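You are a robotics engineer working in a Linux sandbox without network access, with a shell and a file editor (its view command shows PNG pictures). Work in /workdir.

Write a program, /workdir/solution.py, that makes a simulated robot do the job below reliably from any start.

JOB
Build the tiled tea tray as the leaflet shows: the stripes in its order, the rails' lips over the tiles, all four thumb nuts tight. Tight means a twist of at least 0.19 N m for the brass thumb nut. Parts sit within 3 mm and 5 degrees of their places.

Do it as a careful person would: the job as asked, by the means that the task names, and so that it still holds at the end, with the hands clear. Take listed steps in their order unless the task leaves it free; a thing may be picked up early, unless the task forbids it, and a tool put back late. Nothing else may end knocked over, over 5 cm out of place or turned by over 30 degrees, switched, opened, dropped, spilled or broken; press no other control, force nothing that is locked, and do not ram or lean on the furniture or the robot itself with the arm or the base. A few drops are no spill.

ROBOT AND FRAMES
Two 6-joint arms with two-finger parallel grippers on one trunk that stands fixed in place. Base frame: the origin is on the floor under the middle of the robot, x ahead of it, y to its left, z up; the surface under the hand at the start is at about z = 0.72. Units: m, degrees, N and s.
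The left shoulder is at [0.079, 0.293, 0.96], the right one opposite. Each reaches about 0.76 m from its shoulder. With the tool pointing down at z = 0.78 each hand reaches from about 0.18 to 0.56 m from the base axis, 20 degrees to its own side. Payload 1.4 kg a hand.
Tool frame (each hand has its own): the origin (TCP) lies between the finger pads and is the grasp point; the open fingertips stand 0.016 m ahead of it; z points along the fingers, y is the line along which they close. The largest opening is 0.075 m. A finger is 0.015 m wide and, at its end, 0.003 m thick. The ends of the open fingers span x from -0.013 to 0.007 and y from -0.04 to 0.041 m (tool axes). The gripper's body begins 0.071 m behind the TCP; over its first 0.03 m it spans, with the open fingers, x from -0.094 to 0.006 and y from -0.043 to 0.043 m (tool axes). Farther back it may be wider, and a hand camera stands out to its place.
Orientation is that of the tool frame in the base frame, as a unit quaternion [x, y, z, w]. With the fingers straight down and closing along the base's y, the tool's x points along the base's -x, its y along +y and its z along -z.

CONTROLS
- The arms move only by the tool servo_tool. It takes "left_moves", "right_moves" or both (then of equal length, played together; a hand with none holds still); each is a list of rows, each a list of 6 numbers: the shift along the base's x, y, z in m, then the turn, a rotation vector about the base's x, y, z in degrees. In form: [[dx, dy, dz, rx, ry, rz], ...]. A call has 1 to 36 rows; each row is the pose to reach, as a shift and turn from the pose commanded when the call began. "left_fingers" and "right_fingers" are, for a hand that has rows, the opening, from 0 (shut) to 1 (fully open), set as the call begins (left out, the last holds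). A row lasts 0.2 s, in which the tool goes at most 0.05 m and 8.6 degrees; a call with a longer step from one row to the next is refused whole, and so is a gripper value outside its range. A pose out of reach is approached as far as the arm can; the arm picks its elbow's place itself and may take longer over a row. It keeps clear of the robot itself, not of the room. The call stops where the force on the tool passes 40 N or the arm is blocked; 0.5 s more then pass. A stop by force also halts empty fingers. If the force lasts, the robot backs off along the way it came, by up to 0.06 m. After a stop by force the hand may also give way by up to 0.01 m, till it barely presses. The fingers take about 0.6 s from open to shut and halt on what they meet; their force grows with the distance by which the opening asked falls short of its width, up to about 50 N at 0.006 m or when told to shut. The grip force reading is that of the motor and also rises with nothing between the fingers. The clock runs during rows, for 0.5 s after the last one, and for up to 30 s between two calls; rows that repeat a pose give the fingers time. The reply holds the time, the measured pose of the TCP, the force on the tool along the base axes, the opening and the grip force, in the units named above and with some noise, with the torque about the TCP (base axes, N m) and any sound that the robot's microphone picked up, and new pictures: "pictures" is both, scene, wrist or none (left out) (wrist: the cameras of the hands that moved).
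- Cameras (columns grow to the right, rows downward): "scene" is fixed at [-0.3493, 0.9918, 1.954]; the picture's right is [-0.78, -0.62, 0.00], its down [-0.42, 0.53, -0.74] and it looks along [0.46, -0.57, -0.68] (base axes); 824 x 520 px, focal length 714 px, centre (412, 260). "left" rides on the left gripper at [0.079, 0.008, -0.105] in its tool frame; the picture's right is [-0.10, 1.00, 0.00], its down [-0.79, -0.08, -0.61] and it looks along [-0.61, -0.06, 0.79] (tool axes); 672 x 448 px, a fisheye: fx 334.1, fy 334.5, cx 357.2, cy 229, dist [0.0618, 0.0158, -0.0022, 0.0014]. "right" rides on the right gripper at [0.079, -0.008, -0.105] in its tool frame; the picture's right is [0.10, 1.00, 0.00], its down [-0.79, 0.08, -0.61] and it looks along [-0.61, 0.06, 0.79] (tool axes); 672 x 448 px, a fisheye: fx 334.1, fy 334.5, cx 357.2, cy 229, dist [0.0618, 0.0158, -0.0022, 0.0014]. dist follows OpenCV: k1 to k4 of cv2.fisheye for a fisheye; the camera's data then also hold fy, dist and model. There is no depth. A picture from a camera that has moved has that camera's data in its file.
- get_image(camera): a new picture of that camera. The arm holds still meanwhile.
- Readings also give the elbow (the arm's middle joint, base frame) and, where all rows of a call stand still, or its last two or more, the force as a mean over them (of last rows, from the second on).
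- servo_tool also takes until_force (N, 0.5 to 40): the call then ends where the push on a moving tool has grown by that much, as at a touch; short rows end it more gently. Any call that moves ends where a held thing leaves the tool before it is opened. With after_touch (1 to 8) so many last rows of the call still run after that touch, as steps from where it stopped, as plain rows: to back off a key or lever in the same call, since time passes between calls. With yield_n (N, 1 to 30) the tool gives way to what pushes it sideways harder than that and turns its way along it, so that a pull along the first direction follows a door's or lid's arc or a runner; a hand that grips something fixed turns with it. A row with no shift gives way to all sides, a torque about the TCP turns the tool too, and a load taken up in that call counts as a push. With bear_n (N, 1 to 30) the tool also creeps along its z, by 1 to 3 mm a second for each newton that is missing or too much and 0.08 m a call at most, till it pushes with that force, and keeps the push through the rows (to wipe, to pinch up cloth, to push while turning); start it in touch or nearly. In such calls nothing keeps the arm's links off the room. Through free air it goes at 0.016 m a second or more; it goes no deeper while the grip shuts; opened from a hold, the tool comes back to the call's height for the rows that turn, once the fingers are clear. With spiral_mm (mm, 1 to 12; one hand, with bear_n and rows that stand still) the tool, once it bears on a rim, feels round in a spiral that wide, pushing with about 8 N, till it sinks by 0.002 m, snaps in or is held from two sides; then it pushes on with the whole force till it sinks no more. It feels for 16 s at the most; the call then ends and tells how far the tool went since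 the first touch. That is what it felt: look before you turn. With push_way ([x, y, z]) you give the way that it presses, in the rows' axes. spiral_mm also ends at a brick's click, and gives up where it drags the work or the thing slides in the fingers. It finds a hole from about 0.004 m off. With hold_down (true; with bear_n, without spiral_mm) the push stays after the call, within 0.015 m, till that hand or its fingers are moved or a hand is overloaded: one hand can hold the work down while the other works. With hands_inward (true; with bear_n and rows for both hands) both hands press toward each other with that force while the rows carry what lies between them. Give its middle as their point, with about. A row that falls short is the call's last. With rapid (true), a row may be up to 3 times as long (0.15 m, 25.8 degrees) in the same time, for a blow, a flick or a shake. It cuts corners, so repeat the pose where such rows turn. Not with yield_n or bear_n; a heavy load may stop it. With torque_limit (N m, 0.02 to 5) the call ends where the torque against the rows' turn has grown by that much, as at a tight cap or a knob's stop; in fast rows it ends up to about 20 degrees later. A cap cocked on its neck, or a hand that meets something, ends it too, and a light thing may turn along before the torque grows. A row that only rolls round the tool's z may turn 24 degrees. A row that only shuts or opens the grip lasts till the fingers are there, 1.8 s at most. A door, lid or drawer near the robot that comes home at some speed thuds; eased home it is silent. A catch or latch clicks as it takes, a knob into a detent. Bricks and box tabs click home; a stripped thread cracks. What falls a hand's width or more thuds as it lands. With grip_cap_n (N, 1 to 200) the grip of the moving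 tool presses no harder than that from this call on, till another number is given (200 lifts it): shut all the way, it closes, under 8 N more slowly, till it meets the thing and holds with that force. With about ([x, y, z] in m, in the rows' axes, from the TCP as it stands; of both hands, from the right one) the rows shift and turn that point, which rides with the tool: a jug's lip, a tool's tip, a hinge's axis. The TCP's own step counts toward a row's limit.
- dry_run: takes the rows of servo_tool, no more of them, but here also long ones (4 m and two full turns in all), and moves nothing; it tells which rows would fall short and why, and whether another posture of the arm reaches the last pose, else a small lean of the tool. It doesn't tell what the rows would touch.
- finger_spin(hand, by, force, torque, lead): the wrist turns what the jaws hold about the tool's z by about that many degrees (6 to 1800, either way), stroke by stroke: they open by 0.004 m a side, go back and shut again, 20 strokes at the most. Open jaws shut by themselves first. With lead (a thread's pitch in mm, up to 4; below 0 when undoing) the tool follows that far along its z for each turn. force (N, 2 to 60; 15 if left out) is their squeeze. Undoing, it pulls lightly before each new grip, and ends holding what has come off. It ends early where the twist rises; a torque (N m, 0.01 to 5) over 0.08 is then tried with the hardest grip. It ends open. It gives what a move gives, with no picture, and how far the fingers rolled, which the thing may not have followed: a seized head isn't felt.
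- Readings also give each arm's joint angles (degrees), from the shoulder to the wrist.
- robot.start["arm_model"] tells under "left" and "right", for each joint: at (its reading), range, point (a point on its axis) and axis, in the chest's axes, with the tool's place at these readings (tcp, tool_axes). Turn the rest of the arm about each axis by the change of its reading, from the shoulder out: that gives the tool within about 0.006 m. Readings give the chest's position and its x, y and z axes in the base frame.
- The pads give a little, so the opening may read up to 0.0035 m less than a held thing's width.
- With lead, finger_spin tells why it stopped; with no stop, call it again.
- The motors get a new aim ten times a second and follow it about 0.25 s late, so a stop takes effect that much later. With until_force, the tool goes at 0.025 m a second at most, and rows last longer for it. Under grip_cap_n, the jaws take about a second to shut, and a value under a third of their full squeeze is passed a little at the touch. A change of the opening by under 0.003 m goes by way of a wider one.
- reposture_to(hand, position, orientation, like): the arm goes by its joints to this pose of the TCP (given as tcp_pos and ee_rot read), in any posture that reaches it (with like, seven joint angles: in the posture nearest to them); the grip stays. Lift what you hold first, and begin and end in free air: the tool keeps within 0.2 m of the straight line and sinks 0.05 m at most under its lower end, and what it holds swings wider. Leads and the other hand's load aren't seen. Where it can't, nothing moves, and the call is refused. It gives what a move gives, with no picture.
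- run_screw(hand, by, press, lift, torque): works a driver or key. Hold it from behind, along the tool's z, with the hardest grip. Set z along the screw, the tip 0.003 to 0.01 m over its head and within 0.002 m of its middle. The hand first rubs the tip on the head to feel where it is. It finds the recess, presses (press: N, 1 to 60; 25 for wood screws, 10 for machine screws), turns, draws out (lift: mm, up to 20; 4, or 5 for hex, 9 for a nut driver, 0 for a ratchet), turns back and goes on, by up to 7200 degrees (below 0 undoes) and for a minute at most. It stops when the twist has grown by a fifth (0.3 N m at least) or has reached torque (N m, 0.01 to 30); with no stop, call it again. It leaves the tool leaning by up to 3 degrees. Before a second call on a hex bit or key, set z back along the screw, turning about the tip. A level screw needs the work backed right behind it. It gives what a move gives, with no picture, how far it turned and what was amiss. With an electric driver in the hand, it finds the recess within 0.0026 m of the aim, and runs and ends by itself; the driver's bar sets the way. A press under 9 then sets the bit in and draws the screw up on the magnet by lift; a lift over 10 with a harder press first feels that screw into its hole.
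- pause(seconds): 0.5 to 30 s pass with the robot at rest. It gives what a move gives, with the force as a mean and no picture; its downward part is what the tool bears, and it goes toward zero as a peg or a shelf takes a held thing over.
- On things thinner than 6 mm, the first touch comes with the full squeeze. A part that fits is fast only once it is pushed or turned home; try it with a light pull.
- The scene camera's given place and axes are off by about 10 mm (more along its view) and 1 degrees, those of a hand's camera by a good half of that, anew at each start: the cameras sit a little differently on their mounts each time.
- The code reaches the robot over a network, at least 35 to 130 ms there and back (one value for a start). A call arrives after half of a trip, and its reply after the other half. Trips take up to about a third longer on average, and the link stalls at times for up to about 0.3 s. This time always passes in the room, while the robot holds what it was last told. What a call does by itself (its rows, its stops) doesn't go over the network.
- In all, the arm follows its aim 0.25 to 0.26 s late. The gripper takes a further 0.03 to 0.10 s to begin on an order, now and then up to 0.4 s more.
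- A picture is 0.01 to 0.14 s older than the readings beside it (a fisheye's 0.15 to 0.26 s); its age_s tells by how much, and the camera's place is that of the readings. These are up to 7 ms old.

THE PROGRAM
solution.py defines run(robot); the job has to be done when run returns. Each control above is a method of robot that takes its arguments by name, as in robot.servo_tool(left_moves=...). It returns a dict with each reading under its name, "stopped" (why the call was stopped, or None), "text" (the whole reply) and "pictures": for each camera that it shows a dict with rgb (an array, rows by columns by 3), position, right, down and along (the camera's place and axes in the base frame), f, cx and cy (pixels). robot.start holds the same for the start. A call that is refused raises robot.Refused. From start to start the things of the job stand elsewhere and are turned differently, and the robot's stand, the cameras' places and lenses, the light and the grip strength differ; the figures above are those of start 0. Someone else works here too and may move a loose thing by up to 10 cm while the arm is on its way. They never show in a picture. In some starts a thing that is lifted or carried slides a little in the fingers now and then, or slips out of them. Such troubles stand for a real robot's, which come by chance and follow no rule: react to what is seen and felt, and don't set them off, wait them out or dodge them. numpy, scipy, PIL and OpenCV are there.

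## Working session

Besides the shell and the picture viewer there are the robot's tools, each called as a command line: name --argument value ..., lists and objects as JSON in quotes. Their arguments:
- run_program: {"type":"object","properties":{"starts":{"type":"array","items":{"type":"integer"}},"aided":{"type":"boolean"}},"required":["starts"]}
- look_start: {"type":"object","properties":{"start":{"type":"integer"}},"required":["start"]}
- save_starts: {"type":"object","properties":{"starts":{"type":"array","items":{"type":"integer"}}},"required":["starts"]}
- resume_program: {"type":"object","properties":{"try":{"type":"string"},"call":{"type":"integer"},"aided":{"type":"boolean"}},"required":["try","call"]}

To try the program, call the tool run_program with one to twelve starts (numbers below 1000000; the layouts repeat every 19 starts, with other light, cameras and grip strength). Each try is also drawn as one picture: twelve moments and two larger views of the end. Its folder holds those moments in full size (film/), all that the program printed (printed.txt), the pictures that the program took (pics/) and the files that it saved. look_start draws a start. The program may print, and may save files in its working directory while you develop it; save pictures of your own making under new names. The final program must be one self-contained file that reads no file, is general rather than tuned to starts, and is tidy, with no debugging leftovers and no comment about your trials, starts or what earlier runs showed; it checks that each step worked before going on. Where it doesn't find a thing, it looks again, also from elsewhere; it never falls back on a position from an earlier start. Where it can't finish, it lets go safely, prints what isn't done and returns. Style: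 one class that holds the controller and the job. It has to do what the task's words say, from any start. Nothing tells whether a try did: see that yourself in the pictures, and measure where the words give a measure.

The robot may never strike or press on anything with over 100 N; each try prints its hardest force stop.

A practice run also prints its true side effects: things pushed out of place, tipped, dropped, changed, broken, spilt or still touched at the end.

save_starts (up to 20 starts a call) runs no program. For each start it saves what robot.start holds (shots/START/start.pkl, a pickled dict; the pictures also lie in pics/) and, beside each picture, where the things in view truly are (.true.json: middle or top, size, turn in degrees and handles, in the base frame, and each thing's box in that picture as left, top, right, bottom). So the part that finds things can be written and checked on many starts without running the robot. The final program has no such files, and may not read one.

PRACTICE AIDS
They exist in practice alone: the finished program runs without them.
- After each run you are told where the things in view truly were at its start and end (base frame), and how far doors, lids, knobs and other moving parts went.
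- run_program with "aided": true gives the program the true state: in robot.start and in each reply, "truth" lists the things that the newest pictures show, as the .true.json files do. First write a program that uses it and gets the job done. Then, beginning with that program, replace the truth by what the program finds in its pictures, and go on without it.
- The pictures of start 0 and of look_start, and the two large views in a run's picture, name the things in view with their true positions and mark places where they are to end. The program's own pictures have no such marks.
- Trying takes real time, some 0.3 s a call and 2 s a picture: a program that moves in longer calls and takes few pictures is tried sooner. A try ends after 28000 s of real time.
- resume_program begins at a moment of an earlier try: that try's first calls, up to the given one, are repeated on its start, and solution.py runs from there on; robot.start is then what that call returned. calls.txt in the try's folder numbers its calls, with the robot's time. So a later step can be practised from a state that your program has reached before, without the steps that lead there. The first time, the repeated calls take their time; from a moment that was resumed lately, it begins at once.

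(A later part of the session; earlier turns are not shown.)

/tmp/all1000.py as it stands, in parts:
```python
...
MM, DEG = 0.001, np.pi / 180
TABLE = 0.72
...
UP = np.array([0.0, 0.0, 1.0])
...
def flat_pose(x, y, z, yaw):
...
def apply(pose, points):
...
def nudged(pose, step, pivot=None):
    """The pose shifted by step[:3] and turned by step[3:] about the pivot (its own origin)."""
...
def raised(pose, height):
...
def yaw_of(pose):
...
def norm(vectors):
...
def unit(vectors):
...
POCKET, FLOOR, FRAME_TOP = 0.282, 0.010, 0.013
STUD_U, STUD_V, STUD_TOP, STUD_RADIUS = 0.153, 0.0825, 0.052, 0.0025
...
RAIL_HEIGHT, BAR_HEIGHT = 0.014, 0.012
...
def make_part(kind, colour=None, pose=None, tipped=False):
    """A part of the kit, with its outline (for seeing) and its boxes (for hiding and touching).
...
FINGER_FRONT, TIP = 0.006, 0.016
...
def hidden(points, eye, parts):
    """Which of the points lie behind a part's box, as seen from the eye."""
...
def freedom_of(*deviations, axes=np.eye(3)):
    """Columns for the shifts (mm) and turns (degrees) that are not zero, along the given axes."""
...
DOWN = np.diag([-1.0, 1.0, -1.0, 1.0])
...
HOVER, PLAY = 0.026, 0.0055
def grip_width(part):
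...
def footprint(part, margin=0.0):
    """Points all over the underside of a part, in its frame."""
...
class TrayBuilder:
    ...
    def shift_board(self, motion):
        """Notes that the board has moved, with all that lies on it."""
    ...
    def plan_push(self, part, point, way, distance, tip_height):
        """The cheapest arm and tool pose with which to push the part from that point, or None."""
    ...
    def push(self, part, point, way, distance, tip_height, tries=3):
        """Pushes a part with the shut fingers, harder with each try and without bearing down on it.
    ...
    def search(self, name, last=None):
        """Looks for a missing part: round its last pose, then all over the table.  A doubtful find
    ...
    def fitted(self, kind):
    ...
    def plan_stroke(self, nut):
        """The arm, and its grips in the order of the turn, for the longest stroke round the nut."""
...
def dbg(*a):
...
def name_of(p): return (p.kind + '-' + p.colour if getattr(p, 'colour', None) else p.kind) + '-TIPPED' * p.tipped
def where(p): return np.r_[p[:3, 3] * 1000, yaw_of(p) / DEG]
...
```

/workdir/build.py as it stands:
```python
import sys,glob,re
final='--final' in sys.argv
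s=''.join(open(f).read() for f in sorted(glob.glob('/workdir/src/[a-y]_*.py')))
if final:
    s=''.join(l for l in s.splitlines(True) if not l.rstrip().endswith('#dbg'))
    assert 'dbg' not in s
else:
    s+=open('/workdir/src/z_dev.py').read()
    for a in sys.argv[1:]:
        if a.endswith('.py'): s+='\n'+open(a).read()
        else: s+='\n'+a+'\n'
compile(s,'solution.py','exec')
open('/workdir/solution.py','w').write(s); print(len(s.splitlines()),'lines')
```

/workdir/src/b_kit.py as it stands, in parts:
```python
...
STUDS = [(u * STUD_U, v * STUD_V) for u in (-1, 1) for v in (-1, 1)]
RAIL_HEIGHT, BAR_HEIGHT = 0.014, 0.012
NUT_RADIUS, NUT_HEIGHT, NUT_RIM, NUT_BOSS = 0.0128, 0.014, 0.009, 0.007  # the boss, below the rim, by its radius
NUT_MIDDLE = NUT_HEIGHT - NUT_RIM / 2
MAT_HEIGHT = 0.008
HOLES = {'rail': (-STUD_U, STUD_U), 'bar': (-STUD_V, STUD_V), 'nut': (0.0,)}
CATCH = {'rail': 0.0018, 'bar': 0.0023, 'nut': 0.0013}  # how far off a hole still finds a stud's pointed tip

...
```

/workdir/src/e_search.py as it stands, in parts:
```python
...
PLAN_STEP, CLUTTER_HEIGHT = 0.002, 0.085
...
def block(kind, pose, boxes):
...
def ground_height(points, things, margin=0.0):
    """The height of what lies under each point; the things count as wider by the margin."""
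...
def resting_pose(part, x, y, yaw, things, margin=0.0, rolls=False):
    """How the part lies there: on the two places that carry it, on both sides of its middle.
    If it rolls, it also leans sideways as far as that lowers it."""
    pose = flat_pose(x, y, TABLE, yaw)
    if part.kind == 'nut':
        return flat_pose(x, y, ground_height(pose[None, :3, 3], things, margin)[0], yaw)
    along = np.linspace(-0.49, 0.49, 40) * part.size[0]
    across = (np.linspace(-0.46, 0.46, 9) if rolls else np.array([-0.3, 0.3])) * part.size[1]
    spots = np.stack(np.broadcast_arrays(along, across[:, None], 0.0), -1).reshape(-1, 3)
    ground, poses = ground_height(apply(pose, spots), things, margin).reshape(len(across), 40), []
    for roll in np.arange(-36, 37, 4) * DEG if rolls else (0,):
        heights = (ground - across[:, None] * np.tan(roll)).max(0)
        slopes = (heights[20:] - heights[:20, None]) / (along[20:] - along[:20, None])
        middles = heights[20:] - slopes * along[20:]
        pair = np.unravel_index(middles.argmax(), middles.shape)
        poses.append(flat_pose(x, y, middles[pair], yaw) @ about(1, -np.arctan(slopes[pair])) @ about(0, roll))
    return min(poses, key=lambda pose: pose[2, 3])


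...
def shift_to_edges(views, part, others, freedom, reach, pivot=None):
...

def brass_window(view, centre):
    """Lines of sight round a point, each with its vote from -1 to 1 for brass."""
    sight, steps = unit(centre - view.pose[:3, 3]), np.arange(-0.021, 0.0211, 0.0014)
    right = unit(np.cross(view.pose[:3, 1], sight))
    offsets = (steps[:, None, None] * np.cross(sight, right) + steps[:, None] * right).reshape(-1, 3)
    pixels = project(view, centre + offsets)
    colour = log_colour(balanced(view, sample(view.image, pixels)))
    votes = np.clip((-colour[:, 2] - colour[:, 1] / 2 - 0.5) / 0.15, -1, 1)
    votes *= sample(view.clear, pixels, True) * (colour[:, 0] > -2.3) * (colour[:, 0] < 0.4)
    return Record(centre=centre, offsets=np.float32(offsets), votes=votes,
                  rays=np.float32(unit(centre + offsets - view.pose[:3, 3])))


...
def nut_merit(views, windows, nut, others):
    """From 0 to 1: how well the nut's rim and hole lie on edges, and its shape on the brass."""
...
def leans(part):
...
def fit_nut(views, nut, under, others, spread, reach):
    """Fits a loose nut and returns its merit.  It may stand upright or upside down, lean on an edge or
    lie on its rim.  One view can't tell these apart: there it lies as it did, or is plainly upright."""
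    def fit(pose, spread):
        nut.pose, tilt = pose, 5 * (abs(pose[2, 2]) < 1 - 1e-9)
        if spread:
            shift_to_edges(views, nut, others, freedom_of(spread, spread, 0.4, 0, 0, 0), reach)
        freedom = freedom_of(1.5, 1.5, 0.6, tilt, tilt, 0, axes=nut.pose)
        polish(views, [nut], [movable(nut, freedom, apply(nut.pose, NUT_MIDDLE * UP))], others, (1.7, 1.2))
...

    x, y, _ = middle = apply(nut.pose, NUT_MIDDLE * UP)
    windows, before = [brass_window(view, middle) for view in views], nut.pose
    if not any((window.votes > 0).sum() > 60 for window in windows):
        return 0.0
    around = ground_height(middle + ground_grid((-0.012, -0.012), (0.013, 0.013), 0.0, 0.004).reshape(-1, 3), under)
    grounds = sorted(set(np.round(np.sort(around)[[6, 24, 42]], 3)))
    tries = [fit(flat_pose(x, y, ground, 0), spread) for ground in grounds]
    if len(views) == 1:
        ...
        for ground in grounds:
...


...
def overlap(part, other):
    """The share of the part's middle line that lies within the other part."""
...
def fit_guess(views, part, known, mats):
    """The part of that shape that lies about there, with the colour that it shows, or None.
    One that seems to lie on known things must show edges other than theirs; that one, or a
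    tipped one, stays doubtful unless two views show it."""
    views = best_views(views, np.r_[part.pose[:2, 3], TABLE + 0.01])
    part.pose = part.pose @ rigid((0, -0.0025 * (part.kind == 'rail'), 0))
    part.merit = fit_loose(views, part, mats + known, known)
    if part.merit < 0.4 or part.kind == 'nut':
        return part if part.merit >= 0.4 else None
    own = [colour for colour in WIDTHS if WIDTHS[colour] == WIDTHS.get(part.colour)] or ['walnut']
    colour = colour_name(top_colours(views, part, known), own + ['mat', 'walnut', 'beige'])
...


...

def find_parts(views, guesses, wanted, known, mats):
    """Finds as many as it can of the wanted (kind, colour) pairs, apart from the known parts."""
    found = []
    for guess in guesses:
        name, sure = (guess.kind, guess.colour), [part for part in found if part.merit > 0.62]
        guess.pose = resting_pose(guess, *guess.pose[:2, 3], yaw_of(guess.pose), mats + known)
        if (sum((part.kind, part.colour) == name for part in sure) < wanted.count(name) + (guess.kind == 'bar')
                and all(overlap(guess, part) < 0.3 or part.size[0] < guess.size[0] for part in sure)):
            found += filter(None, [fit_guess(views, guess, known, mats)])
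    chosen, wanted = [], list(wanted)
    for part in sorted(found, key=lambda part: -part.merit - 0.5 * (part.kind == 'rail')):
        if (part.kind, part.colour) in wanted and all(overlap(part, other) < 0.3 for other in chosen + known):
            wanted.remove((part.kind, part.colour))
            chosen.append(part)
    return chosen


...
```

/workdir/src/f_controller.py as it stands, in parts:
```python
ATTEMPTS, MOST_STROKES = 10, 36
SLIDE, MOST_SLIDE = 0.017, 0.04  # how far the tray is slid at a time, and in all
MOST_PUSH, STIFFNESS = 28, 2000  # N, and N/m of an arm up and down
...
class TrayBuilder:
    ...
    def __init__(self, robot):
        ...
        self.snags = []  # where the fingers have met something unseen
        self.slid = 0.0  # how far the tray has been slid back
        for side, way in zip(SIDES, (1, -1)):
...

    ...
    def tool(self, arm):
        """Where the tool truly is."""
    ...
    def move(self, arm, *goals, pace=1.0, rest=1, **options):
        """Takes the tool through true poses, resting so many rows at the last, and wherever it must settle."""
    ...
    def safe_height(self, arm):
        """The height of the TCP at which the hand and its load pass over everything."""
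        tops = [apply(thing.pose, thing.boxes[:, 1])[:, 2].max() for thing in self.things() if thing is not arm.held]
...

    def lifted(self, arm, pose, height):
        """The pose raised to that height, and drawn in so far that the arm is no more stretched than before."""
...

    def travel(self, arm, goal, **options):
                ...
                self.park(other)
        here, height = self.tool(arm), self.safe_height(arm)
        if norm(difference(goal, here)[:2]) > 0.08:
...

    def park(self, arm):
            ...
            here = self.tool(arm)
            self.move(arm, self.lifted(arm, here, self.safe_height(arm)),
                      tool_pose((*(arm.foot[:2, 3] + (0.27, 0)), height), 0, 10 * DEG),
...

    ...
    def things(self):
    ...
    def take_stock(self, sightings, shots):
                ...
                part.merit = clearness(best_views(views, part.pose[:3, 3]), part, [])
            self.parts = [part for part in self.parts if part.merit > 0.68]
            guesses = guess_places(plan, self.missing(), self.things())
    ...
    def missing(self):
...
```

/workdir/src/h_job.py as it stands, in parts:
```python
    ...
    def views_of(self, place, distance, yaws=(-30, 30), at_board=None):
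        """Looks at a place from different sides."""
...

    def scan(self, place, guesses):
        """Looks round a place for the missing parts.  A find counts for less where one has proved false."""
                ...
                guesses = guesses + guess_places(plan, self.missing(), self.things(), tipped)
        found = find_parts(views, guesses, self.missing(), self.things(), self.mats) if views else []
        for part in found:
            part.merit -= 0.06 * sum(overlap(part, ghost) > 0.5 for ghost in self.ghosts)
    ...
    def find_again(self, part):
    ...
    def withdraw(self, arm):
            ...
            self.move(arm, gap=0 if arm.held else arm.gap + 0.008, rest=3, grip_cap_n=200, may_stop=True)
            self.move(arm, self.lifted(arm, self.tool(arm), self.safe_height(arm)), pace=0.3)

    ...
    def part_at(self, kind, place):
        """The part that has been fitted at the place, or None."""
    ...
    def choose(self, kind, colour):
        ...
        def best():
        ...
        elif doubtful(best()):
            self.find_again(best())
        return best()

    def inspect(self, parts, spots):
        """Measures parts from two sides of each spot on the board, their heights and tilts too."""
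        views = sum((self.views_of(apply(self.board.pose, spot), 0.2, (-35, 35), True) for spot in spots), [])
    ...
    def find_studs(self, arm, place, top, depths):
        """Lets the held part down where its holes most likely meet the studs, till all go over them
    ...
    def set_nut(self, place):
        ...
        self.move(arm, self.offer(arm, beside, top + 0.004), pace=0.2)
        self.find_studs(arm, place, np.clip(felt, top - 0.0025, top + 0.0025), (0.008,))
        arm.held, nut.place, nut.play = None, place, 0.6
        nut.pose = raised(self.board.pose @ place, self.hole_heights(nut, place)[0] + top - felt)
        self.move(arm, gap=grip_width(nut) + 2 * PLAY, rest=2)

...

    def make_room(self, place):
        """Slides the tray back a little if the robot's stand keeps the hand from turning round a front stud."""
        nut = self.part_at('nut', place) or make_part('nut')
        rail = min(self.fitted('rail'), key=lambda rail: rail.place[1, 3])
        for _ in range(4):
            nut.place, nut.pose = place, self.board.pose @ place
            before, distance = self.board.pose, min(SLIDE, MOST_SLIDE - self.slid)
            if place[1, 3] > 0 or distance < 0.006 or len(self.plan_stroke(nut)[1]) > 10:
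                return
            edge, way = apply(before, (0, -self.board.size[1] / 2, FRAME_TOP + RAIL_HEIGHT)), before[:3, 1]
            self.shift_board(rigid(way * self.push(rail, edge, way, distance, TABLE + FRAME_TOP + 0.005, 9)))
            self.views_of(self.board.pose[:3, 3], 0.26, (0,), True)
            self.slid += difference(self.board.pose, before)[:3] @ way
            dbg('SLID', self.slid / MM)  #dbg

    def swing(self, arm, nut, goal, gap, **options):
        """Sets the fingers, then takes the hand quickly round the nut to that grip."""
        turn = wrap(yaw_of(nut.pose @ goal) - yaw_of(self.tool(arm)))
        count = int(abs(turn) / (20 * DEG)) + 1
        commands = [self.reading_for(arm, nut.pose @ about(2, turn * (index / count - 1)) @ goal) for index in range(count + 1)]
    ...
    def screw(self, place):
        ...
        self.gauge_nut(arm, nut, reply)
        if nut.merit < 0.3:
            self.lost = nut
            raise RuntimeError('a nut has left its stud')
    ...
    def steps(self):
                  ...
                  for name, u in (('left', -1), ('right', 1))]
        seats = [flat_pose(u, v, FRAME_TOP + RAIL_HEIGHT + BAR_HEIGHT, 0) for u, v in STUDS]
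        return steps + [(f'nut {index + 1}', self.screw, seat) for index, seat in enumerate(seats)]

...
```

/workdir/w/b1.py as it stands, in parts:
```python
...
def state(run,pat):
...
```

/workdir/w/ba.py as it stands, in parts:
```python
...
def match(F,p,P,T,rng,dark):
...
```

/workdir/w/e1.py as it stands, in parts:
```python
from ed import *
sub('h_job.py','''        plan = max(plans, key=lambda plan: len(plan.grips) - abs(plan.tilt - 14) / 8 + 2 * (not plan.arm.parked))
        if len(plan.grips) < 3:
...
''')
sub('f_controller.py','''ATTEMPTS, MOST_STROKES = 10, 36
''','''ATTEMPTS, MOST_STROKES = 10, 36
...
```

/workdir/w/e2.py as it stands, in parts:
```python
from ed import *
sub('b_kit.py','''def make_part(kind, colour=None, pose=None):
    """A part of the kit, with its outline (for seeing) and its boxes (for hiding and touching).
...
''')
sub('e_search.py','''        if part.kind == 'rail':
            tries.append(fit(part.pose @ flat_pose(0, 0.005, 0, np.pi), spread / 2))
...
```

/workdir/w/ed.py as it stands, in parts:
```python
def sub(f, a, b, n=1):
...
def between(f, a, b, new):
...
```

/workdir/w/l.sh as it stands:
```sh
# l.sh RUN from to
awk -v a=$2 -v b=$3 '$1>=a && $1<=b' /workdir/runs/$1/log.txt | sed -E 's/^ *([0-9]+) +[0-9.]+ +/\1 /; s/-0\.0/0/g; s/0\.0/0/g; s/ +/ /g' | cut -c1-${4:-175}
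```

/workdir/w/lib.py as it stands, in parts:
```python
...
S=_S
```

```bash
cd /workdir; bash w/l.sh 020_start951 511 531 170; cat w/s2.py; grep -n "def footprint" -A8 src/*.py; cat src/d_arm.py | sed -n 60,122p; grep -n "def hand_clear" -B22 -A25 src/e_touch.py
```

```text
511 . r [525.7 -324.4 803.7 -0.3] lag [0.4 -1.1 -1.6 0 -0.2 0.1] F [1.7 0.3 -1.7] Mz 00 G 0 gap 33.4 PIC 
511 look [0.1 0.6 -0.1 -0.4 0 0.7] fix [0 0.3 -1.1 0.3 0.1 0.3] share 0.57
511 NUT 0.81 [-0.2 -0.1 0.7]
511 STEP 20 nut 3
511 STROKE right 15 0
511 PUSH rail right [297.1 -309.4 747.0] [0.7 -0.7 0] 17.00 cost 00
512 . r [285.1 -303.2 766.6 42.8] lag [-0.4 0.1 -1.6 0.2 0.1 0.1] F [-0.1 0.4 0.6] Mz 02 G 42 gap 0.1 PIC 
512 look [-0.2 0.8 0.3 0.2 0.2 -0.1] fix [-0.2 0.8 0.3 0.2 0.2 -0.1] share 0.74
513 . r [284.7 -304.0 750.7 42.9] lag [-0.8 0.1 -1.2 0.1 -0.2 0.1] F [-0.3 -0.3 1.2] Mz 00 G 40 gap 0.1 
514 . r [284.9 -304.4 751.1 42.9] lag [-1.3 -0.2 -1.7 0.2 -0.3 0.2] F [-1.2 -0.6 -0.1] Mz 01 G 41 gap 0.1 
515 . r [290.3 -308.8 752.2 42.1] lag [-11.0 11.1 0.2 3.4 2.7 -0.9] F [-3.5 6.0 6.9] Mz 06 G 41 gap 0.1 
516 . r [290.8 -309.5 751.9 42.4] lag [-19.2 19.5 -1.4 5.8 4.4 -1.2] F [-2.2 8.3 9.5] Mz 0.12 G 40 gap 0.1 
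517 . r [291.6 -310.8 752.1 42.3] lag [-26.7 26.7 -3.8 8.4 6.1 -1.8] F [-6.6 13.8 3.2] Mz 0.13 G 41 gap 0.1 
518 . r [291.8 -311.3 751.7 42.4] lag [-34.2 33.7 -4.1 10.6 8.0 -2.2] F [-7.3 15.7 13.8] Mz 0.19 G 41 gap 0.1 
519 . r [300.7 -324.8 752.9 43.2] lag [-32.8 27.2 -7.5 8.8 7.4 -1.7] F [-1.9 11.5 2.8] Mz 0.18 G 41 gap 0.1 
520 . r [298.1 -318.0 767.4 43.2] lag [-1.3 -0.3 -0.6 -0.1 0.1 0.3] F [3.0 -1.2 -3.2] Mz 00 G 41 gap 0.1 
521 . r [357.1 -374.4 855.7 -17.3] lag [-0.2 0.5 -0.8 0.2 -0.3 0.5] F [-1.6 0.2 -0.1] Mz 01 G 41 gap 0.1 PIC 
521 board slid [-4.8 -1.0 0 0 0 0.5]
521 look [1.5 -0.1 0.3 0 0.3 0] fix [1.5 -0.1 0.3 0 0.3 0] share 0.74
521 SLID 17.87
521 STROKE right 0 3
521 PUSH rail right [307.0 -324.7 747.0] [0.7 -0.7 0] 17.00 cost 00
522 . r [296.5 -318.1 768.0 43.2] lag [1.2 0.4 -0.2 0.5 -0.3 0.1] F [-0.1 0.5 1.2] Mz 02 G 41 gap 0.1 PIC 
522 look [0.8 0.1 0.1 0.2 0.4 -0.1] fix [0.8 0.1 0.1 0.2 0.4 -0.1] share 0.74
523 . r [295.8 -319.0 752.0 43.2] lag [1.4 -0.3 0 0.4 0.3 -0.1] F [0.3 1.4 2.1] Mz 00 G 41 gap 0.1 
524 . r [294.0 -318.8 750.9 43.5] lag [0.8 -0.4 -1.2 0.4 0.2 0.3] F [1.2 0.1 -1.3] Mz 01 G 41 gap 0.1 
525 . r [298.8 -323.1 751.3 42.6] lag [-11.5 11.2 -0.9 3.1 2.4 -0.7] F [-3.8 5.1 2.7] Mz 07 G 41 gap 0.1 
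526 . r [299.6 -324.2 751.1 42.6] lag [-19.8 19.3 -1.7 5.9 4.3 -1.2] F [-3.9 10.5 5.0] Mz 07 G 41 gap 0.1 
527 . r [300.2 -324.8 751.4 42.8] lag [-27.6 27.0 -3.0 8.5 6.3 -1.6] F [-5.5 9.9 5.2] Mz 0.15 G 41 gap 0.1 
528 . r [300.2 -325.7 750.9 43.0] lag [-35.6 33.9 -5.0 10.6 7.9 -1.8] F [-5.7 14.4 12.1] Mz 0.17 G 41 gap 0.1 
529 . r [321.7 -353.1 754.2 43.7] lag [-22.1 13.6 -6.3 4.3 5.0 -1.0] F [-3.7 2.5 -2.4] Mz 03 G 41 gap 0.1 
530 . r [321.6 -345.4 767.0 43.5] lag [0.3 -0.5 -1.4 -0.2 0.1 0.3] F [-0.7 -0.2 -1.0] Mz 00 G 41 gap 0.1 
531 . r [380.7 -400.8 855.9 -20.5] lag [0.1 0 -1.4 0.1 -0.1 0.4] F [-1.9 1.4 0.1] Mz 04 G 41 gap 0.1 PIC 
531 board slid [-3.5 -2.0 0 0 0 2.0]
531 look [0.3 0.3 1.0 -0.1 -0.1 -0.4] fix [1.5 -0.1 0.3 0.1 0.3 -0.5] share 0.72
531 SLID 55.34
from mock2 import *
for run in sys.argv[1:]:
    b=cworld(run); b.parts=[]
    for name,step,*a in b.steps():
        if 'rail' in name or 'bar' in name: b.parts.append(make_part(a[0],pose=b.board.pose@a[1]))
    u,v=.153,-.0825; arm=b.workers[0]
    P=b.board.pose@flat_pose(u,v,.039,0); print('stud',u,v,where(P))
    out=P[:2,3]-arm.foot[:2,3]; h=np.arctan2(out[1],out[0])-yaw_of(P); print('outward in board frame',h/DEG)
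    for lean in (0,-10,10):
      for tilt in (-30,-22,-15,-8,0,8):
        tools=P@np.array([grip_at((NUT_HEIGHT - 0.008 + 0.003 * abs(np.sin(tilt * DEG))) * UP,h/DEG+y,tilt,lean) for y in range(-110,111,10)])
        room=b.room(arm,tools); clear=hand_clear(tools,.0346,b.others())
        print('%3d %3d'%(lean,tilt),' '.join(('%3d'%(r/DEG) if c else '  x') if r>0 else '  .' for r,c in zip(room,clear)))
src/e_touch.py:124:def footprint(part, margin=0.0):
src/e_touch.py-125-    """Points all over the underside of a part, in its frame."""
src/e_touch.py-126-    half = np.array([part.size[0], grip_width(part)]) / 2 + margin
src/e_touch.py-127-    xs, ys = (np.linspace(-h, h, int(h / 0.002) + 2) for h in half)
src/e_touch.py-128-    return np.stack(np.broadcast_arrays(xs[:, None], ys + (grip_width(part) - part.size[1]) / 2, 0.0), -1).reshape(-1, 3)
src/e_touch.py-129-
src/e_touch.py-130-
src/e_touch.py-131-def level_spot(part, x, y, yaw, things):
src/e_touch.py-132-    """The pose in which the part would lie level there, with room round it, or None."""
    offsets[..., 3] += errors[6] * hand
    offsets[..., 4] -= errors[7] * np.sin(joints[..., 4])
    return offsets


def true_tool(foot, errors, read):
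    """Where the tool truly is when it reads like that."""
    joints = backward(inverse(foot) @ read)
    return (foot @ rigid(errors[8:11], errors[11:14]) @ forward(joints + joint_offsets(errors, joints))
            @ rigid(errors[14:17], errors[17:20]))


def joints_for(foot, errors, tool):
    """The joints, as read and as they truly are, that put the tool there."""
    joints = backward(inverse(foot @ rigid(errors[8:11], errors[11:14])) @ tool
                      @ inverse(rigid(errors[14:17], errors[17:20])))
    return joints - joint_offsets(errors, joints), joints


def joint_room(joints):
    """The least distance of any joint from its limit; negative beyond it."""
    return np.minimum(joints - JOINT_LOW, JOINT_HIGH - joints).min(-1)


def stand_room(foot, read):
    """How far the gripper and its camera stay from the box round the robot's stand, which no arm enters."""
    x, y, z = np.moveaxis(read[..., :3, :] @ np.array([(-0.037, 0, -0.057, 1), (0.086, 0, -0.133, 1)]).T, -2, 0)
    beyond = np.maximum(np.stack([x - 0.142, np.abs(y) - 0.417, z - foot[2, 3] + 0.106], -1), 0)
    return (norm(beyond) - (0.09, 0.035)).min(-1)


def path_between(start, goal, pace):
    """Poses for the rows of a move, in the foot's frame.  The wrist swings round the foot, so that
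    the way stays within reach, and a level load stays level."""
    def numbers(pose):
        wrist = pose[:3, 3] - TCP_ASIDE * pose[:3, 0] - HAND * pose[:3, 2]
        azimuth = np.arctan2(wrist[1], wrist[0])
        turn = about(2, -azimuth) @ pose @ DOWN
        return np.array([azimuth, norm(wrist[:2]), pose[2, 3], np.arctan2(-turn[0, 1], turn[1, 1]),
                         np.arctan2(turn[2, 0], turn[2, 2]), np.arcsin(turn[2, 1])])

    def pose_at(share):
        azimuth, radius, height, yaw, tilt, lean = first + share * (last - first)
        pose = tool_pose((0, 0, 0), azimuth + yaw, tilt, lean)
        pose[:3, 3] = radius * about(2, azimuth)[:3, 0] + TCP_ASIDE * pose[:3, 0] + HAND * pose[:3, 2]
        pose[2, 3] = height
        drawn_in = np.tile(pose, (100, 1, 1))
        drawn_in[:, :3, 3] -= np.outer(0.002 * np.arange(100), about(2, azimuth)[:3, 0])
        joints = backward(drawn_in)
        joints = joints[np.argmax(joints[:, 2] > JOINT_LOW[2] - 7 * DEG)]
        pose = forward(np.clip(joints, JOINT_LOW - 7 * DEG, JOINT_HIGH + 4 * DEG))
        return raised(pose, height - pose[2, 3])

    first, last = numbers(start), numbers(goal)
    count = 6
    for margin in (1.0, 1.1, 1.1):
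        poses = [pose_at(share) for share in np.linspace(0, 1, count + 1)]
        steps = np.array([difference(b, a) for a, b in zip(poses, poses[1:])])
        longest = max(norm(steps[:, :3]).max() / 0.044, norm(steps[:, 3:]).max() / (7.5 * DEG), 1e-6) / pace
        if margin > 1 and longest < margin:
            break
        count = int(np.ceil(count * longest))
    return [pose_at((index + 1) / count) for index in range(count)]
74-def hand_points(gap):
75-    """Points on the hand's lower faces, in the tool's frame: of the fingertips, and of the rest."""
76-    z = np.r_[TIP:0.003:-0.003, 0.0:-0.066:-0.005]
77-    thickness, back = np.interp(z, FINGER_Z, FINGER_THICKNESS), np.interp(z, FINGER_Z, FINGER_BACK)
78-    front = np.full_like(z, FINGER_FRONT)
79-    fingers = np.vstack([np.c_[x, side * (gap / 2 + y), z] for side in (-1, 1) for x, y in (
80-        (front, thickness), (back, 0 * z + MM), ((front + back) / 2, thickness * 0.6))])
81-    body = ground_grid((-0.094, -0.05), (0.01, 0.051), -0.068, 0.0125).reshape(-1, 3)
82-    flanks = list(itertools.product((-0.094, -0.06, -0.025, 0.006), (-0.05, 0.05), (-0.09, -0.115, -0.14)))
83-    camera = ground_grid((0.03, -0.02), (0.111, 0.021), -0.088, 0.02).reshape(-1, 3)
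84-    return fingers[fingers[:, 2] > 0.002], np.vstack([fingers[fingers[:, 2] <= 0.002], body, flanks, camera])
85-
86-
87-def dip(grip):
88-    """How a tile in that grip is pitched, its far end on the pocket's floor, so that the fingertips
89-    stay above its neighbour."""
90-    far, tips = -np.sign(grip[0, 0]), apply(grip, hand_points(0.0)[0])
91-    x, _, z = tips[tips[:, 2].argmin()]
92-    slope = (TILE_HEIGHT + 0.0035 - z) / (TILE_LENGTH / 2 - far * x)
93-    return nudged(np.eye(4), np.array([0, 0, 0, 0, far * slope, 0]), np.array([far * TILE_LENGTH / 2, 0, 0]))
94-
95-
96:def hand_clear(tools, gaps, things):
97-    """For a stack of tool poses: whether the hand, open by those gaps, stays clear of the things and the table."""
98-    clear, gaps = np.ones(len(tools), bool), np.broadcast_to(gaps, len(tools))
99-    for shut, wide, beside, above in zip(hand_points(0.0), hand_points(1.0), (0.0012, 0.004), (0.0004, 0.003)):
100-        if clear.any():
101-            points = shut + gaps[clear, None, None] * (wide - shut)
102-            world = (points @ tools[clear, :3, :3].transpose(0, 2, 1) + tools[clear, None, :3, 3]).reshape(-1, 3)
103-            low = world[:, 2] < TABLE + CLUTTER_HEIGHT + above
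104-            free = ~low
105-            free[low] = world[low, 2] > ground_height(world[low], things, beside) + above
106-            clear[clear] = free.reshape(-1, len(shut)).all(1)
107-    return clear
108-
109-
110-def grips_clear(part, poses, grips, play, things):
111-    """For stacks of a part's poses and of grips on it: whether the open hand stays clear of the things,
112-    and the part too as the fingers square it up."""
113-    clear, skews = hand_clear(poses @ grips, opening(part, grips, play), things), skew_of(part, grips)
114-    turned = clear & (np.abs(skews) > 3 * DEG)
115-    if turned.any():
116-        sides = np.array(list(itertools.product(np.linspace(-0.5, 0.5, 9), (-0.55, 0.55), (0.3,)))) * part.size
117-        tips = (grips[turned] @ (0, 0, TIP, 1))[:, None, :3]
118-        local = (sides - tips) @ about(2, -skews[turned])[:, :3, :3] + tips
119-        world = (local @ poses[turned, :3, :3].transpose(0, 2, 1) + poses[turned, None, :3, 3]).reshape(-1, 3)
120-        clear[turned] = (ground_height(world, things, 0.002) < world[:, 2]).reshape(-1, len(sides)).all(1)
121-    return clear
```

```bash
cd /workdir/w; cat > d1.py <<'E'
from b1 import *
b,_=state('020_start951','step20')
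rail=min(b.fitted('rail'), key=lambda rail: rail.place[1, 3]); before=b.board.pose
for u in np.arange(0,.15,.015):
    edge, way = apply(before, (u, -b.board.size[1] / 2, FRAME_TOP + RAIL_HEIGHT)), before[:3, 1]
    p=b.plan_push(rail,edge,way,.02,TABLE+FRAME_TOP+.005); print(round(u,3),p and (round(p.cost,2),where(p.pose@DOWN),p.pose[:3,2]))
place=flat_pose(STUD_U,-STUD_V,.039,0)
for u in (0.001,.06,.09):
    out=[]
    for d in np.arange(0,.05,.005):
        b,_=state('020_start951','step20')
        c=-0.0102/u; ang=d/(u-c)
        b.shift_board(nudged(np.eye(4),np.r_[0,0,0,0,0,ang],apply(before,(c,-.047,0))))
        nut=make_part('nut'); nut.place,nut.pose=place,b.board.pose@place
        out.append((round(d*1000),len(b.plan_stroke(nut)[1]),round(norm((b.board.pose-before)[:3,3])*1000),round(ang/DEG)))
    print(u,out)
E
OMP_NUM_THREADS=1 python d1.py; grep -n "def push_poses" -A24 ../src/e_touch.py; grep -c "board again" ../runs/0{14,15,17,19,20}*/log.txt | grep -v ":0"; grep -h "board again" ../runs/0{14,15,17,19,20}*/log.txt | head
```

```text
0.0 (np.float64(0.0), array([ 293.27, -307.06,  754.  ,   44.53]), array([ 0.,  0., -1.]))
0.015 (np.float64(0.0), array([ 282.57, -317.58,  754.  ,   44.53]), array([ 0.,  0., -1.]))
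0.03 (np.float64(0.36), array([ 272.6 , -328.12,  754.32,   44.53]), array([-0.15, -0.15, -0.98]))
0.045 (np.float64(0.36), array([ 261.91, -338.64,  754.32,   44.53]), array([-0.15, -0.15, -0.98]))
0.06 (np.float64(0.36), array([ 251.22, -349.16,  754.32,   44.53]), array([-0.15, -0.15, -0.98]))
0.075 (np.float64(0.56), array([ 241.03, -361.2 ,  754.15,   44.53]), array([-0.18,  0.18, -0.97]))
0.09 (np.float64(0.56), array([ 230.33, -371.72,  754.15,   44.53]), array([-0.18,  0.18, -0.97]))
0.105 (np.float64(0.65), array([ 219.64, -382.24,  754.15,   44.53]), array([-0.18,  0.18, -0.97]))
0.12 (np.float64(1.43), array([ 209.42, -391.78,  754.02,   47.68]), array([-0.33,  0.03, -0.94]))
0.135 (np.float64(6.1), array([ 193.48, -389.34,  752.63,  -51.54]), array([-0.49, -0.19, -0.85]))
0.001 [(0, 0, 0, 0), (5, 4, 5, 0), (10, 4, 10, 0), (15, 4, 15, 0), (20, 4, 20, 0), (25, 6, 25, 0), (30, 9, 30, 0), (35, 13, 35, 0), (40, 14, 40, 0), (45, 15, 45, 0)]
0.06 [(0, 0, 0, 0), (5, 4, 4, 1), (10, 4, 8, 2), (15, 4, 12, 4), (20, 7, 15, 5), (25, 12, 19, 6), (30, 15, 23, 7), (35, 16, 27, 9), (40, 17, 31, 10), (45, 17, 34, 11)]
0.09 [(0, 0, 0, 0), (5, 4, 3, 1), (10, 4, 6, 3), (15, 4, 9, 4), (20, 5, 12, 6), (25, 11, 15, 7), (30, 14, 18, 8), (35, 15, 21, 10), (40, 17, 24, 11), (45, 17, 27, 13)]
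144:def push_poses(part, point, way, tip_height):
145-    """Tool poses, with their costs, in which the shut fingers touch the part's side at that point,
146-    ready to push it that way."""
147-    options = list(itertools.product(np.arange(0, 360, 15), (-12, 0, 12, 24, 34), (0, -15, 15, -30, 30, -40, 40, -50, 50)))
148-    heading = np.arctan2(way[1], way[0])
149-    poses = np.array([tool_pose((0, 0, 0), heading + yaw * DEG, tilt * DEG, lean * DEG) for yaw, tilt, lean in options])
150-    fingers = np.vstack(hand_points(0.0))
151-    fingers = fingers[fingers[:, 2] > -0.03] @ poses[:, :3, :3].transpose(0, 2, 1)
152-    poses[:, 2, 3] = tip_height - fingers[..., 2].min(1)
153-    below = fingers[..., 2] + poses[:, None, 2, 3] < point[2] + 0.001
154-    foremost = fingers[np.arange(len(poses)), np.where(below, fingers @ way, -1).argmax(1)]
155-    middle = (fingers * below[..., None]).sum(1) / below.sum(1)[:, None]
156-    poses[:, :2, 3] = (point - middle - ((foremost - middle) @ way)[:, None] * way)[:, :2]
157-    yaw, tilt, lean = np.array(options).T
158-    return poses, (tilt / 20) ** 2 + (lean / 20) ** 2 + np.abs(np.sin(2 * yaw * DEG)) + 2 * np.maximum(np.cos(yaw * DEG), 0)
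159-
160-
161-def pushes_on(part, pose, things, shares):
162-    """Pushes that slide the part along itself, or swing one end round the other, by those shares of the
163-    free way.  Each has its stroke (point, way, distance, height of the fingertips) and the pose that it leads to."""
164-    def blocked(pose):
165-        spots = apply(pose, outline)
166-        return (ground_height(spots, things) > spots[:, 2] + 0.003).sum()
167-
168-    outline, pushes = footprint(part, 0.004)[::3], []
../runs/015_start104/log.txt:1
../runs/015_start105/log.txt:3
 187  448.3 board again [-1.8 0.9 0.0 0.0 0.0 0.1]
 614 1668.2 board again [-1.8 -0.3 0.0 0.0 0.0 -0.3]
 625 1712.8 board again [-0.6 -0.9 0.0 0.0 0.0 -1.0]
 662 1836.6 board again [-0.6 0.1 0.0 0.0 0.0 -0.2]
```

```bash
cd /workdir/w; cat ed.py; cat > e21.py <<'E'
from ed import *
sub('b_kit.py',"NUT_MIDDLE = NUT_HEIGHT - NUT_RIM / 2\n","""NUT_MIDDLE = NUT_HEIGHT - NUT_RIM / 2
NUT_START = 0.0057  # how high over its seat a nut meets the thread
NUT_SEATS = [flat_pose(u, v, FRAME_TOP + RAIL_HEIGHT + BAR_HEIGHT, 0) for u, v in STUDS]
""")
sub('e_search.py','''def brass_window(view, centre):
    """Lines of sight round a point, each with its vote from -1 to 1 for brass."""
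''','''def brass_of(things):
    """The things' brass, a little enlarged: studs, handles and nuts."""
    first, margin = {'board': -len(STUDS), 'bar': 1, 'nut': 0}, np.outer((-0.0025, 0.0025), np.ones(3))
    return [block('brass', thing.pose, thing.boxes[first[thing.kind]:] + margin) for thing in things if thing.kind in first]


def brass_window(view, centre, known):
    """Lines of sight round a point, each with its vote from -1 to 1 for brass other than the known."""
''')
sub('e_search.py','''    return Record(centre=centre, offsets=np.float32(offsets), votes=votes,
                  rays=np.float32(unit(centre + offsets - view.pose[:3, 3])))
''','''    rays = unit(centre + offsets - view.pose[:3, 3])
    if known:
        votes[(votes > 0) & hidden(centre + offsets + 0.1 * rays, view.pose[:3, 3], known)] = 0
    return Record(centre=centre, offsets=np.float32(offsets), votes=votes, rays=np.float32(rays))
''')
sub('e_search.py',"[brass_window(view, middle) for view in views]","[brass_window(view, middle, brass_of(others)) for view in views]")
sub('e_search.py','''    grounds = sorted(set(np.round(np.sort(around)[[6, 24, 42]], 3)))
''','''    grounds = sorted(set(np.round(np.minimum(np.sort(around)[[6, 24, 42]], TABLE + NUT_SEATS[0][2, 3]), 3)))
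''')
sub('e_search.py','''    tipped one, stays doubtful unless two views show it."""
''','''    tipped one, stays doubtful unless two views show it.  Any large patch of brass is a doubtful nut."""
''')
sub('e_search.py','''    if part.merit < 0.4 or part.kind == 'nut':
        return part if part.merit >= 0.4 else None
''','''    if part.kind == 'nut':
        windows = [brass_window(view, apply(part.pose, NUT_MIDDLE * UP), brass_of(known)) for view in views]
        part.merit = max(part.merit, 0.45 * any((window.votes > 0.5).sum() > 120 for window in windows))
    if part.merit < 0.4 or part.kind == 'nut':
        return part if part.merit >= 0.4 else None
''')
between('e_search.py','''def find_parts(''','''    chosen, wanted = [], list(wanted)''','''def find_parts(views, guesses, wanted, known, mats):
    """Finds as many as it can of the wanted (kind, colour) pairs, apart from the known parts."""
    found, sure = [], []
    for guess in guesses:
        name = guess.kind, guess.colour
        guess.pose = resting_pose(guess, *guess.pose[:2, 3], yaw_of(guess.pose), mats + known)
        rivals = [part for part in sure if part.size[0] >= guess.size[0]]
        if (sum((part.kind, part.colour) == name for part in sure) < wanted.count(name) + (guess.kind == 'bar')
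                and all(overlap(guess, other) < 0.3 for other in rivals)):
            part = fit_guess(views, guess, known, mats)
            found += [part] if part else []
            if part and part.merit > 0.62 and all(overlap(part, other) < 0.3 for other in rivals + known):
                sure.append(part)
''')
sub('f_controller.py','''SLIDE, MOST_SLIDE = 0.017, 0.04  # how far the tray is slid at a time, and in all''','''SLIDE, MOST_SLIDE = 0.027, 0.045  # how far an end of the tray is pushed at a time, and in all''')
sub('f_controller.py','''how far the tray has been slid back''','''how far the tray has been pushed''')
sub('f_controller.py','''        """The height of the TCP at which the hand and its load pass over everything."""''','''        """The height of the TCP at which the hand and its load pass over the kit."""''')
sub('f_controller.py','''    def lifted(self''','''    def travel_height(self, arm):
        """A load only goes from place to place within the kit; an empty hand may also cross the clutter."""
        return max(self.safe_height(arm), 0 if arm.held else TABLE + CLUTTER_HEIGHT + TIP + 0.025)

    def lifted(self''')
sub('f_controller.py',"here, height = self.tool(arm), self.safe_height(arm)","here, height = self.tool(arm), self.travel_height(arm)")
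sub('f_controller.py',"self.move(arm, self.lifted(arm, here, self.safe_height(arm)),","self.move(arm, self.lifted(arm, here, self.travel_height(arm)),")
sub('f_controller.py',"if part.merit > 0.68]","if part.merit > 0.68 and not leans(part)]")
sub('h_job.py',"self.lifted(arm, self.tool(arm), self.safe_height(arm))","self.lifted(arm, self.tool(arm), self.travel_height(arm))")
sub('h_job.py','''    def scan(self, place, guesses):''','''    def nuts_on_studs(self, views):
        """The missing nuts that the views show on studs which are thought to be free."""
        nuts = []
        for seat in NUT_SEATS if ('nut', None) in self.missing() and self.fitted('bar') else ():
            if self.part_at('nut', seat) is None:
                nut = make_part('nut', pose=raised(self.board.pose @ seat, NUT_START))
                shift_to_edges(views, nut, [], freedom_of(1, 1, 1.5, 0, 0, 0), 9)
                windows = [brass_window(view, apply(nut.pose, NUT_MIDDLE * UP), []) for view in views]
                nut.merit, nut.place, nut.play, nut.sure = nut_merit(views, windows, nut, []), seat, 0.6, True
                dbg('   stud', seat[:2, 3] * 1000, nut.merit)  #dbg
                nuts += [nut] if nut.merit > 0.45 else []
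        return nuts[:1]

    def scan(self, place, guesses):''')
sub('h_job.py','''        found = find_parts(views, guesses, self.missing(), self.things(), self.mats) if views else []
''','''        guesses = [guess for guess in guesses
                   if ground_height(apply(guess.pose, footprint(guess, 0.015)), self.clutter, 0.002).min() == TABLE]
        found = views and (self.nuts_on_studs(views) or find_parts(views, guesses, self.missing(), self.things(), self.mats))
''')
sub('h_job.py','''            self.find_again(best())
        return best()
''','''            self.find_again(best())
        if best() is None:
            raise RuntimeError(f'no loose {kind} is left')
        return best()
''')
between('h_job.py','''        self.find_studs(arm, place, np.clip(felt''','''        self.move(arm, gap=grip_width(nut) + 2 * PLAY, rest=2)''','''        self.find_studs(arm, place, min(felt, top + 0.0025) if felt > top - 0.003 else top - MM, (0.008,))
        arm.held, nut.place, nut.play, nut.sure = None, place, 0.6, False
        nut.pose = raised(self.board.pose @ place, NUT_START)
''')
between('h_job.py','''    def make_room(''','''    def swing(''','''    def make_room(self, place):
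        """If the robot's stand keeps the hand from turning round a front stud, pushes that end of the
        tray back a little.  The tray then swings round a point as far on the other side of its middle."""
        nut, lever = self.part_at('nut', place) or make_part('nut'), np.sign(place[0, 3]) * 0.1
        rail = min(self.fitted('rail'), key=lambda rail: rail.place[1, 3])
        for _ in range(4):
            nut.place, nut.pose = place, self.board.pose @ place
            distance = min(SLIDE, (MOST_SLIDE - self.slid) * 0.6)
            if place[1, 3] > 0 or distance < 0.006 or len(self.plan_stroke(nut)[1]) > 8:
                return
            edge = apply(self.board.pose, (lever, -self.board.size[1] / 2, FRAME_TOP + RAIL_HEIGHT))
            pushed = self.push(rail, edge, self.board.pose[:3, 1], distance, TABLE + FRAME_TOP + 0.005, 9)
            self.slid += pushed
            pivot = apply(self.board.pose, (-lever, -self.board.size[1] / 4, 0))
            self.shift_board(nudged(np.eye(4), np.r_[0, 0, 0, 0, 0, pushed / (2 * lever)], pivot))
            self.views_of(self.board.pose[:3, 3], 0.26, (-15, 15), True)
            dbg('SLID', self.slid / MM, where(self.board.pose))  #dbg

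''')
sub('h_job.py',"        if nut.merit < 0.3:\n            self.lost = nut","        if nut.merit < 0.3 and not nut.sure:\n            self.lost = nut")
sub('h_job.py','''        seats = [flat_pose(u, v, FRAME_TOP + RAIL_HEIGHT + BAR_HEIGHT, 0) for u, v in STUDS]
''','')
sub('h_job.py',"enumerate(seats)","enumerate(NUT_SEATS)")
E
python e21.py; cd ..; python build.py w/x12.py; diff <(cat src_020/*.py) <(cat src/*.py) | grep -c '^[<>]'; grep -n "def find_parts" -A24 src/e_search.py; grep -n "def set_nut" -A18 src/h_job.py
```

```text
def sub(f, a, b, n=1):
    f='/workdir/src/'+f+('' if f.endswith('.py') else '.py')
    s=open(f).read(); assert s.count(a)>=1, (f,a); assert n==0 or s.count(a)==n, (f,a,s.count(a)); open(f,'w').write(s.replace(a,b))
def between(f, a, b, new):
    f='/workdir/src/'+f+('' if f.endswith('.py') else '.py')
    s=open(f).read(); assert s.count(a)==1,(a,s.count(a)); i=s.index(a); j=len(s) if b is None else s.index(b,i+1); open(f,'w').write(s[:i]+new+s[j:])
2793 lines
108
473:def find_parts(views, guesses, wanted, known, mats):
474-    """Finds as many as it can of the wanted (kind, colour) pairs, apart from the known parts."""
475-    found, sure = [], []
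476-    for guess in guesses:
477-        name = guess.kind, guess.colour
478-        guess.pose = resting_pose(guess, *guess.pose[:2, 3], yaw_of(guess.pose), mats + known)
479-        rivals = [part for part in sure if part.size[0] >= guess.size[0]]
480-        if (sum((part.kind, part.colour) == name for part in sure) < wanted.count(name) + (guess.kind == 'bar')
481-                and all(overlap(guess, other) < 0.3 for other in rivals)):
482-            part = fit_guess(views, guess, known, mats)
483-            found += [part] if part else []
484-            if part and part.merit > 0.62 and all(overlap(part, other) < 0.3 for other in rivals + known):
485-                sure.append(part)
486-    chosen, wanted = [], list(wanted)
487-    for part in sorted(found, key=lambda part: -part.merit - 0.5 * (part.kind == 'rail')):
488-        if (part.kind, part.colour) in wanted and all(overlap(part, other) < 0.3 for other in chosen + known):
489-            wanted.remove((part.kind, part.colour))
490-            chosen.append(part)
491-    return chosen
492-
493-
494-def align_views(views, board, parts):
495-    """Fits the views and the parts to one another.  Returns each view's information matrix."""
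496-    freedom = freedom_of(5, 5, 5, 1, 1, 1)
497-    free = [movable(view, freedom) for view in views]
311:    def set_nut(self, place):
312-        """Puts a nut on its stud.  A touch beside the hole first tells just how high the stud's tip is."""
313-        top = STUD_TOP - place[2, 3]
314-        arm, place = self.fetch(('nut', None), place, top)
315-        nut = arm.held
316-        self.bring(arm, place, top + 0.018)
317-        beside = place @ rigid(0.0052 * unit(arm.grip[1, :3] * (1, 1, 0)))
318-        self.hold_at(arm, beside, top + 0.004)
319-        self.hold_at(arm, beside, top - 0.0045, 0.07)
320-        felt = self.hole_heights(nut, place)[0]
321-        dbg('NUT reference', (felt - top) / MM, mmdeg(self.miss(nut, beside, top)))  #dbg
322-        self.move(arm, self.offer(arm, beside, top + 0.004), pace=0.2)
323-        self.find_studs(arm, place, min(felt, top + 0.0025) if felt > top - 0.003 else top - MM, (0.008,))
324-        arm.held, nut.place, nut.play, nut.sure = None, place, 0.6, False
325-        nut.pose = raised(self.board.pose @ place, NUT_START)
326-        self.move(arm, gap=grip_width(nut) + 2 * PLAY, rest=2)
327-
328-    def plan_stroke(self, nut):
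329-        """The arm, and its grips in the order of the turn, for the longest stroke round the nut."""
```

```bash
cd /workdir/w; cat > c9.py <<'E'
"python c9.py RUNGLOB[:prefix] [only-name] : repeats saved scans with the real scan()"
from b1 import *
import re
def scan(run,pat,only):
    self,(views,place)=state(run,pat)
    if not views or not self.missing() or only and not any(n[0]==only for n in self.missing()): return
    line=[l for l in open('/workdir/runs/%s/log.txt'%run) if re.match(r' *%d +[0-9.]+ scan'%int(pat[:4]),l)]
    m=re.search(r'found (.*)missing',line[0]) if line else None
    self.views_of=lambda *a,**k: views; self.ghosts=[]
    t=time.time(); miss=self.missing(); found=self.scan(place,[])
    print(run,pat[:4],[n[1] or n[0] for n in miss],[(name_of(p),where(p.pose).round().astype(int).tolist(),round(float(p.merit),2),'STUD'*(p.place is not None)) for p in found],'| was',m.group(1)[:60] if m else '','%.1fs'%(time.time()-t),flush=True)
if __name__=='__main__':
    S.log=bool(os.environ.get('LOG'))
    for g in sys.argv[1:]:
        run,_,n=g.partition(':')
        for f in sorted(glob.glob('/workdir/runs/%s/st/*scan.pkl'%run)):
            if re.match(n,os.path.basename(f)): scan(f.split('/')[3],os.path.basename(f)[:9],os.environ.get('ONLY'))
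E
export OMP_NUM_THREADS=1; (ONLY=nut python c9.py '020_start141:04[23]' '020_start951:0(5|60|62|64|65|70)' > /tmp/o1 2>&1 &) ; ONLY=nut timeout 500 python c9.py '019_start1*' '020_start13*' '020_start140' > /tmp/o2 2>&1; sleep 45; cat /tmp/o1 /tmp/o2 | cut -c1-200
```

```text
020_start141 0429 ['nut'] [('nut', [555, 252, 765, -89], 0.81, 'STUD')] | was nut [487.9 250.7 797.6 -10.2] 0.68  0.1s
020_start141 0434 ['nut'] [('nut', [555, 252, 766, -89], 0.49, 'STUD')] | was  0.1s
020_start141 0437 ['nut'] [] | was  0.2s
020_start951 0533 ['nut', 'nut'] [('nut', [-57, -725, 719, 0], 0.86, '')] | was nut [-58.1 -725.7 735.3 0.0] 0.68  0.1s
020_start951 0591 ['nut'] [('nut', [-30, -599, 726, -2], 0.45, '')] | was  0.2s
020_start951 0593 ['nut'] [] | was  0.1s
020_start951 0595 ['nut'] [] | was  0.0s
020_start951 0597 ['nut'] [] | was  0.0s
020_start951 0599 ['nut'] [] | was  0.1s
020_start951 0601 ['nut'] [] | was nut [301.4 -551.3 769.6 -42.8] 0.46  0.3s
020_start951 0603 ['nut'] [] | was nut [332.9 -578.5 768.3 -24.7] 0.53  0.2s
020_start951 0608 ['nut'] [] | was  0.2s
020_start951 0620 ['nut'] [] | was nut [301.8 -552.2 770.1 -44.1] 0.48  0.3s
020_start951 0624 ['nut'] [] | was nut [332.6 -577.3 766.7 -16.0] 0.53  0.2s
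020_start951 0629 ['nut'] [] | was nut [323.4 -573.6 766.5 2.2] 0.34  0.2s
020_start951 0641 ['nut'] [] | was nut [302.1 -548.5 771.5 -42.2] 0.44  0.3s
020_start951 0643 ['nut'] [] | was  0.1s
020_start951 0645 ['nut'] [] | was  0.2s
020_start951 0647 ['nut'] [] | was nut [547.4 -315.1 799.0 -37.0] 0.66  0.2s
020_start951 0652 ['nut'] [] | was nut [554.8 -310.7 776.0 -99.7] 0.52  0.2s
020_start951 0657 ['nut'] [] | was nut [553.5 -313.9 776.7 -99.5] 0.46  0.2s
020_start951 0659 ['nut'] [('nut', [-30, -600, 726, 2], 0.45, '')] | was nut [257.0 -468.9 739.9 0.0] 0.50  0.2s
020_start951 0700 ['nut'] [] | was nut [583.9 -363.3 747.0 0.0] 0.84  0.3s
020_start951 0705 ['nut'] [] | was  0.2s
020_start951 0707 ['nut'] [('nut', [-29, -600, 726, 3], 0.45, '')] | was  0.2s
020_start951 0709 ['nut'] [] | was  0.1s
019_start119 0412 ['nut'] [('nut', [425, 14, 741, 0], 0.91, '')] | was nut [425.1 13.7 740.6 0.0] 0.91  0.1s
019_start119 0543 ['nut'] [('nut', [506, -456, 718, 0], 0.89, '')] | was nut [505.6 -456.2 717.8 0.0] 0.89  0.1s
019_start123 0476 ['nut'] [('nut', [450, -43, 740, 0], 0.59, '')] | was nut [450.3 -43.2 740.4 0.0] 0.59  0.5s
019_start128 0535 ['nut'] [('nut', [347, -379, 724, -5], 0.68, '')] | was nut [347.5 -382.2 725.2 13.5] 0.64  0.3s
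019_start128 0555 ['nut'] [('nut', [581, -197, 724, 9], 0.7, '')] | was nut [581.2 -197.2 723.5 9.3] 0.70  0.2s
019_start134 0519 ['nut'] [('nut', [4, -562, 722, 0], 0.74, '')] | was nut [4.3 -562.2 721.7 0.0] 0.76  0.2s
020_start131 0488 ['nut'] [('nut', [429, -12, 741, 0], 0.56, '')] | was nut [428.6 -12.0 740.7 0.0] 0.56  0.5s
020_start132 0433 ['nut'] [('nut', [379, 0, 740, 0], 0.84, '')] | was nut [379.1 0.3 740.1 0.0] 0.84  0.1s
020_start133 0465 ['nut'] [('nut', [422, -58, 740, 0], 0.56, '')] | was nut [421.9 -58.0 740.3 0.0] 0.56  0.5s
020_start135 0476 ['nut'] [('nut', [303, -349, 724, 10], 0.66, '')] | was nut [303.3 -348.6 724.4 7.3] 0.67  0.4s
020_start135 0547 ['nut'] [('nut', [305, -295, 725, -10], 0.63, '')] | was nut [307.1 -298.2 726.9 8.5] 0.63  0.5s
020_start136 0528 ['nut'] [('nut', [295, -315, 725, -6], 0.64, '')] | was nut [295.7 -317.9 728.6 13.2] 0.64  0.4s
020_start137 0403 ['nut'] [('nut', [362, 26, 740, 0], 0.9, '')] | was nut [361.8 26.4 740.2 0.0] 0.89  0.1s
020_start138 0361 ['nut'] [('nut', [426, 12, 740, 0], 0.86, '')] | was nut [425.7 12.0 740.3 0.0] 0.85  0.1s
020_start138 0430 ['nut'] [('nut', [425, 12, 740, 0], 0.88, '')] | was nut [424.8 11.5 740.3 0.0] 0.85  0.1s
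020_start139 0397 ['nut'] [('nut', [383, -14, 740, 0], 0.59, '')] | was nut [382.6 -13.5 740.1 0.0] 0.59  0.5s
```

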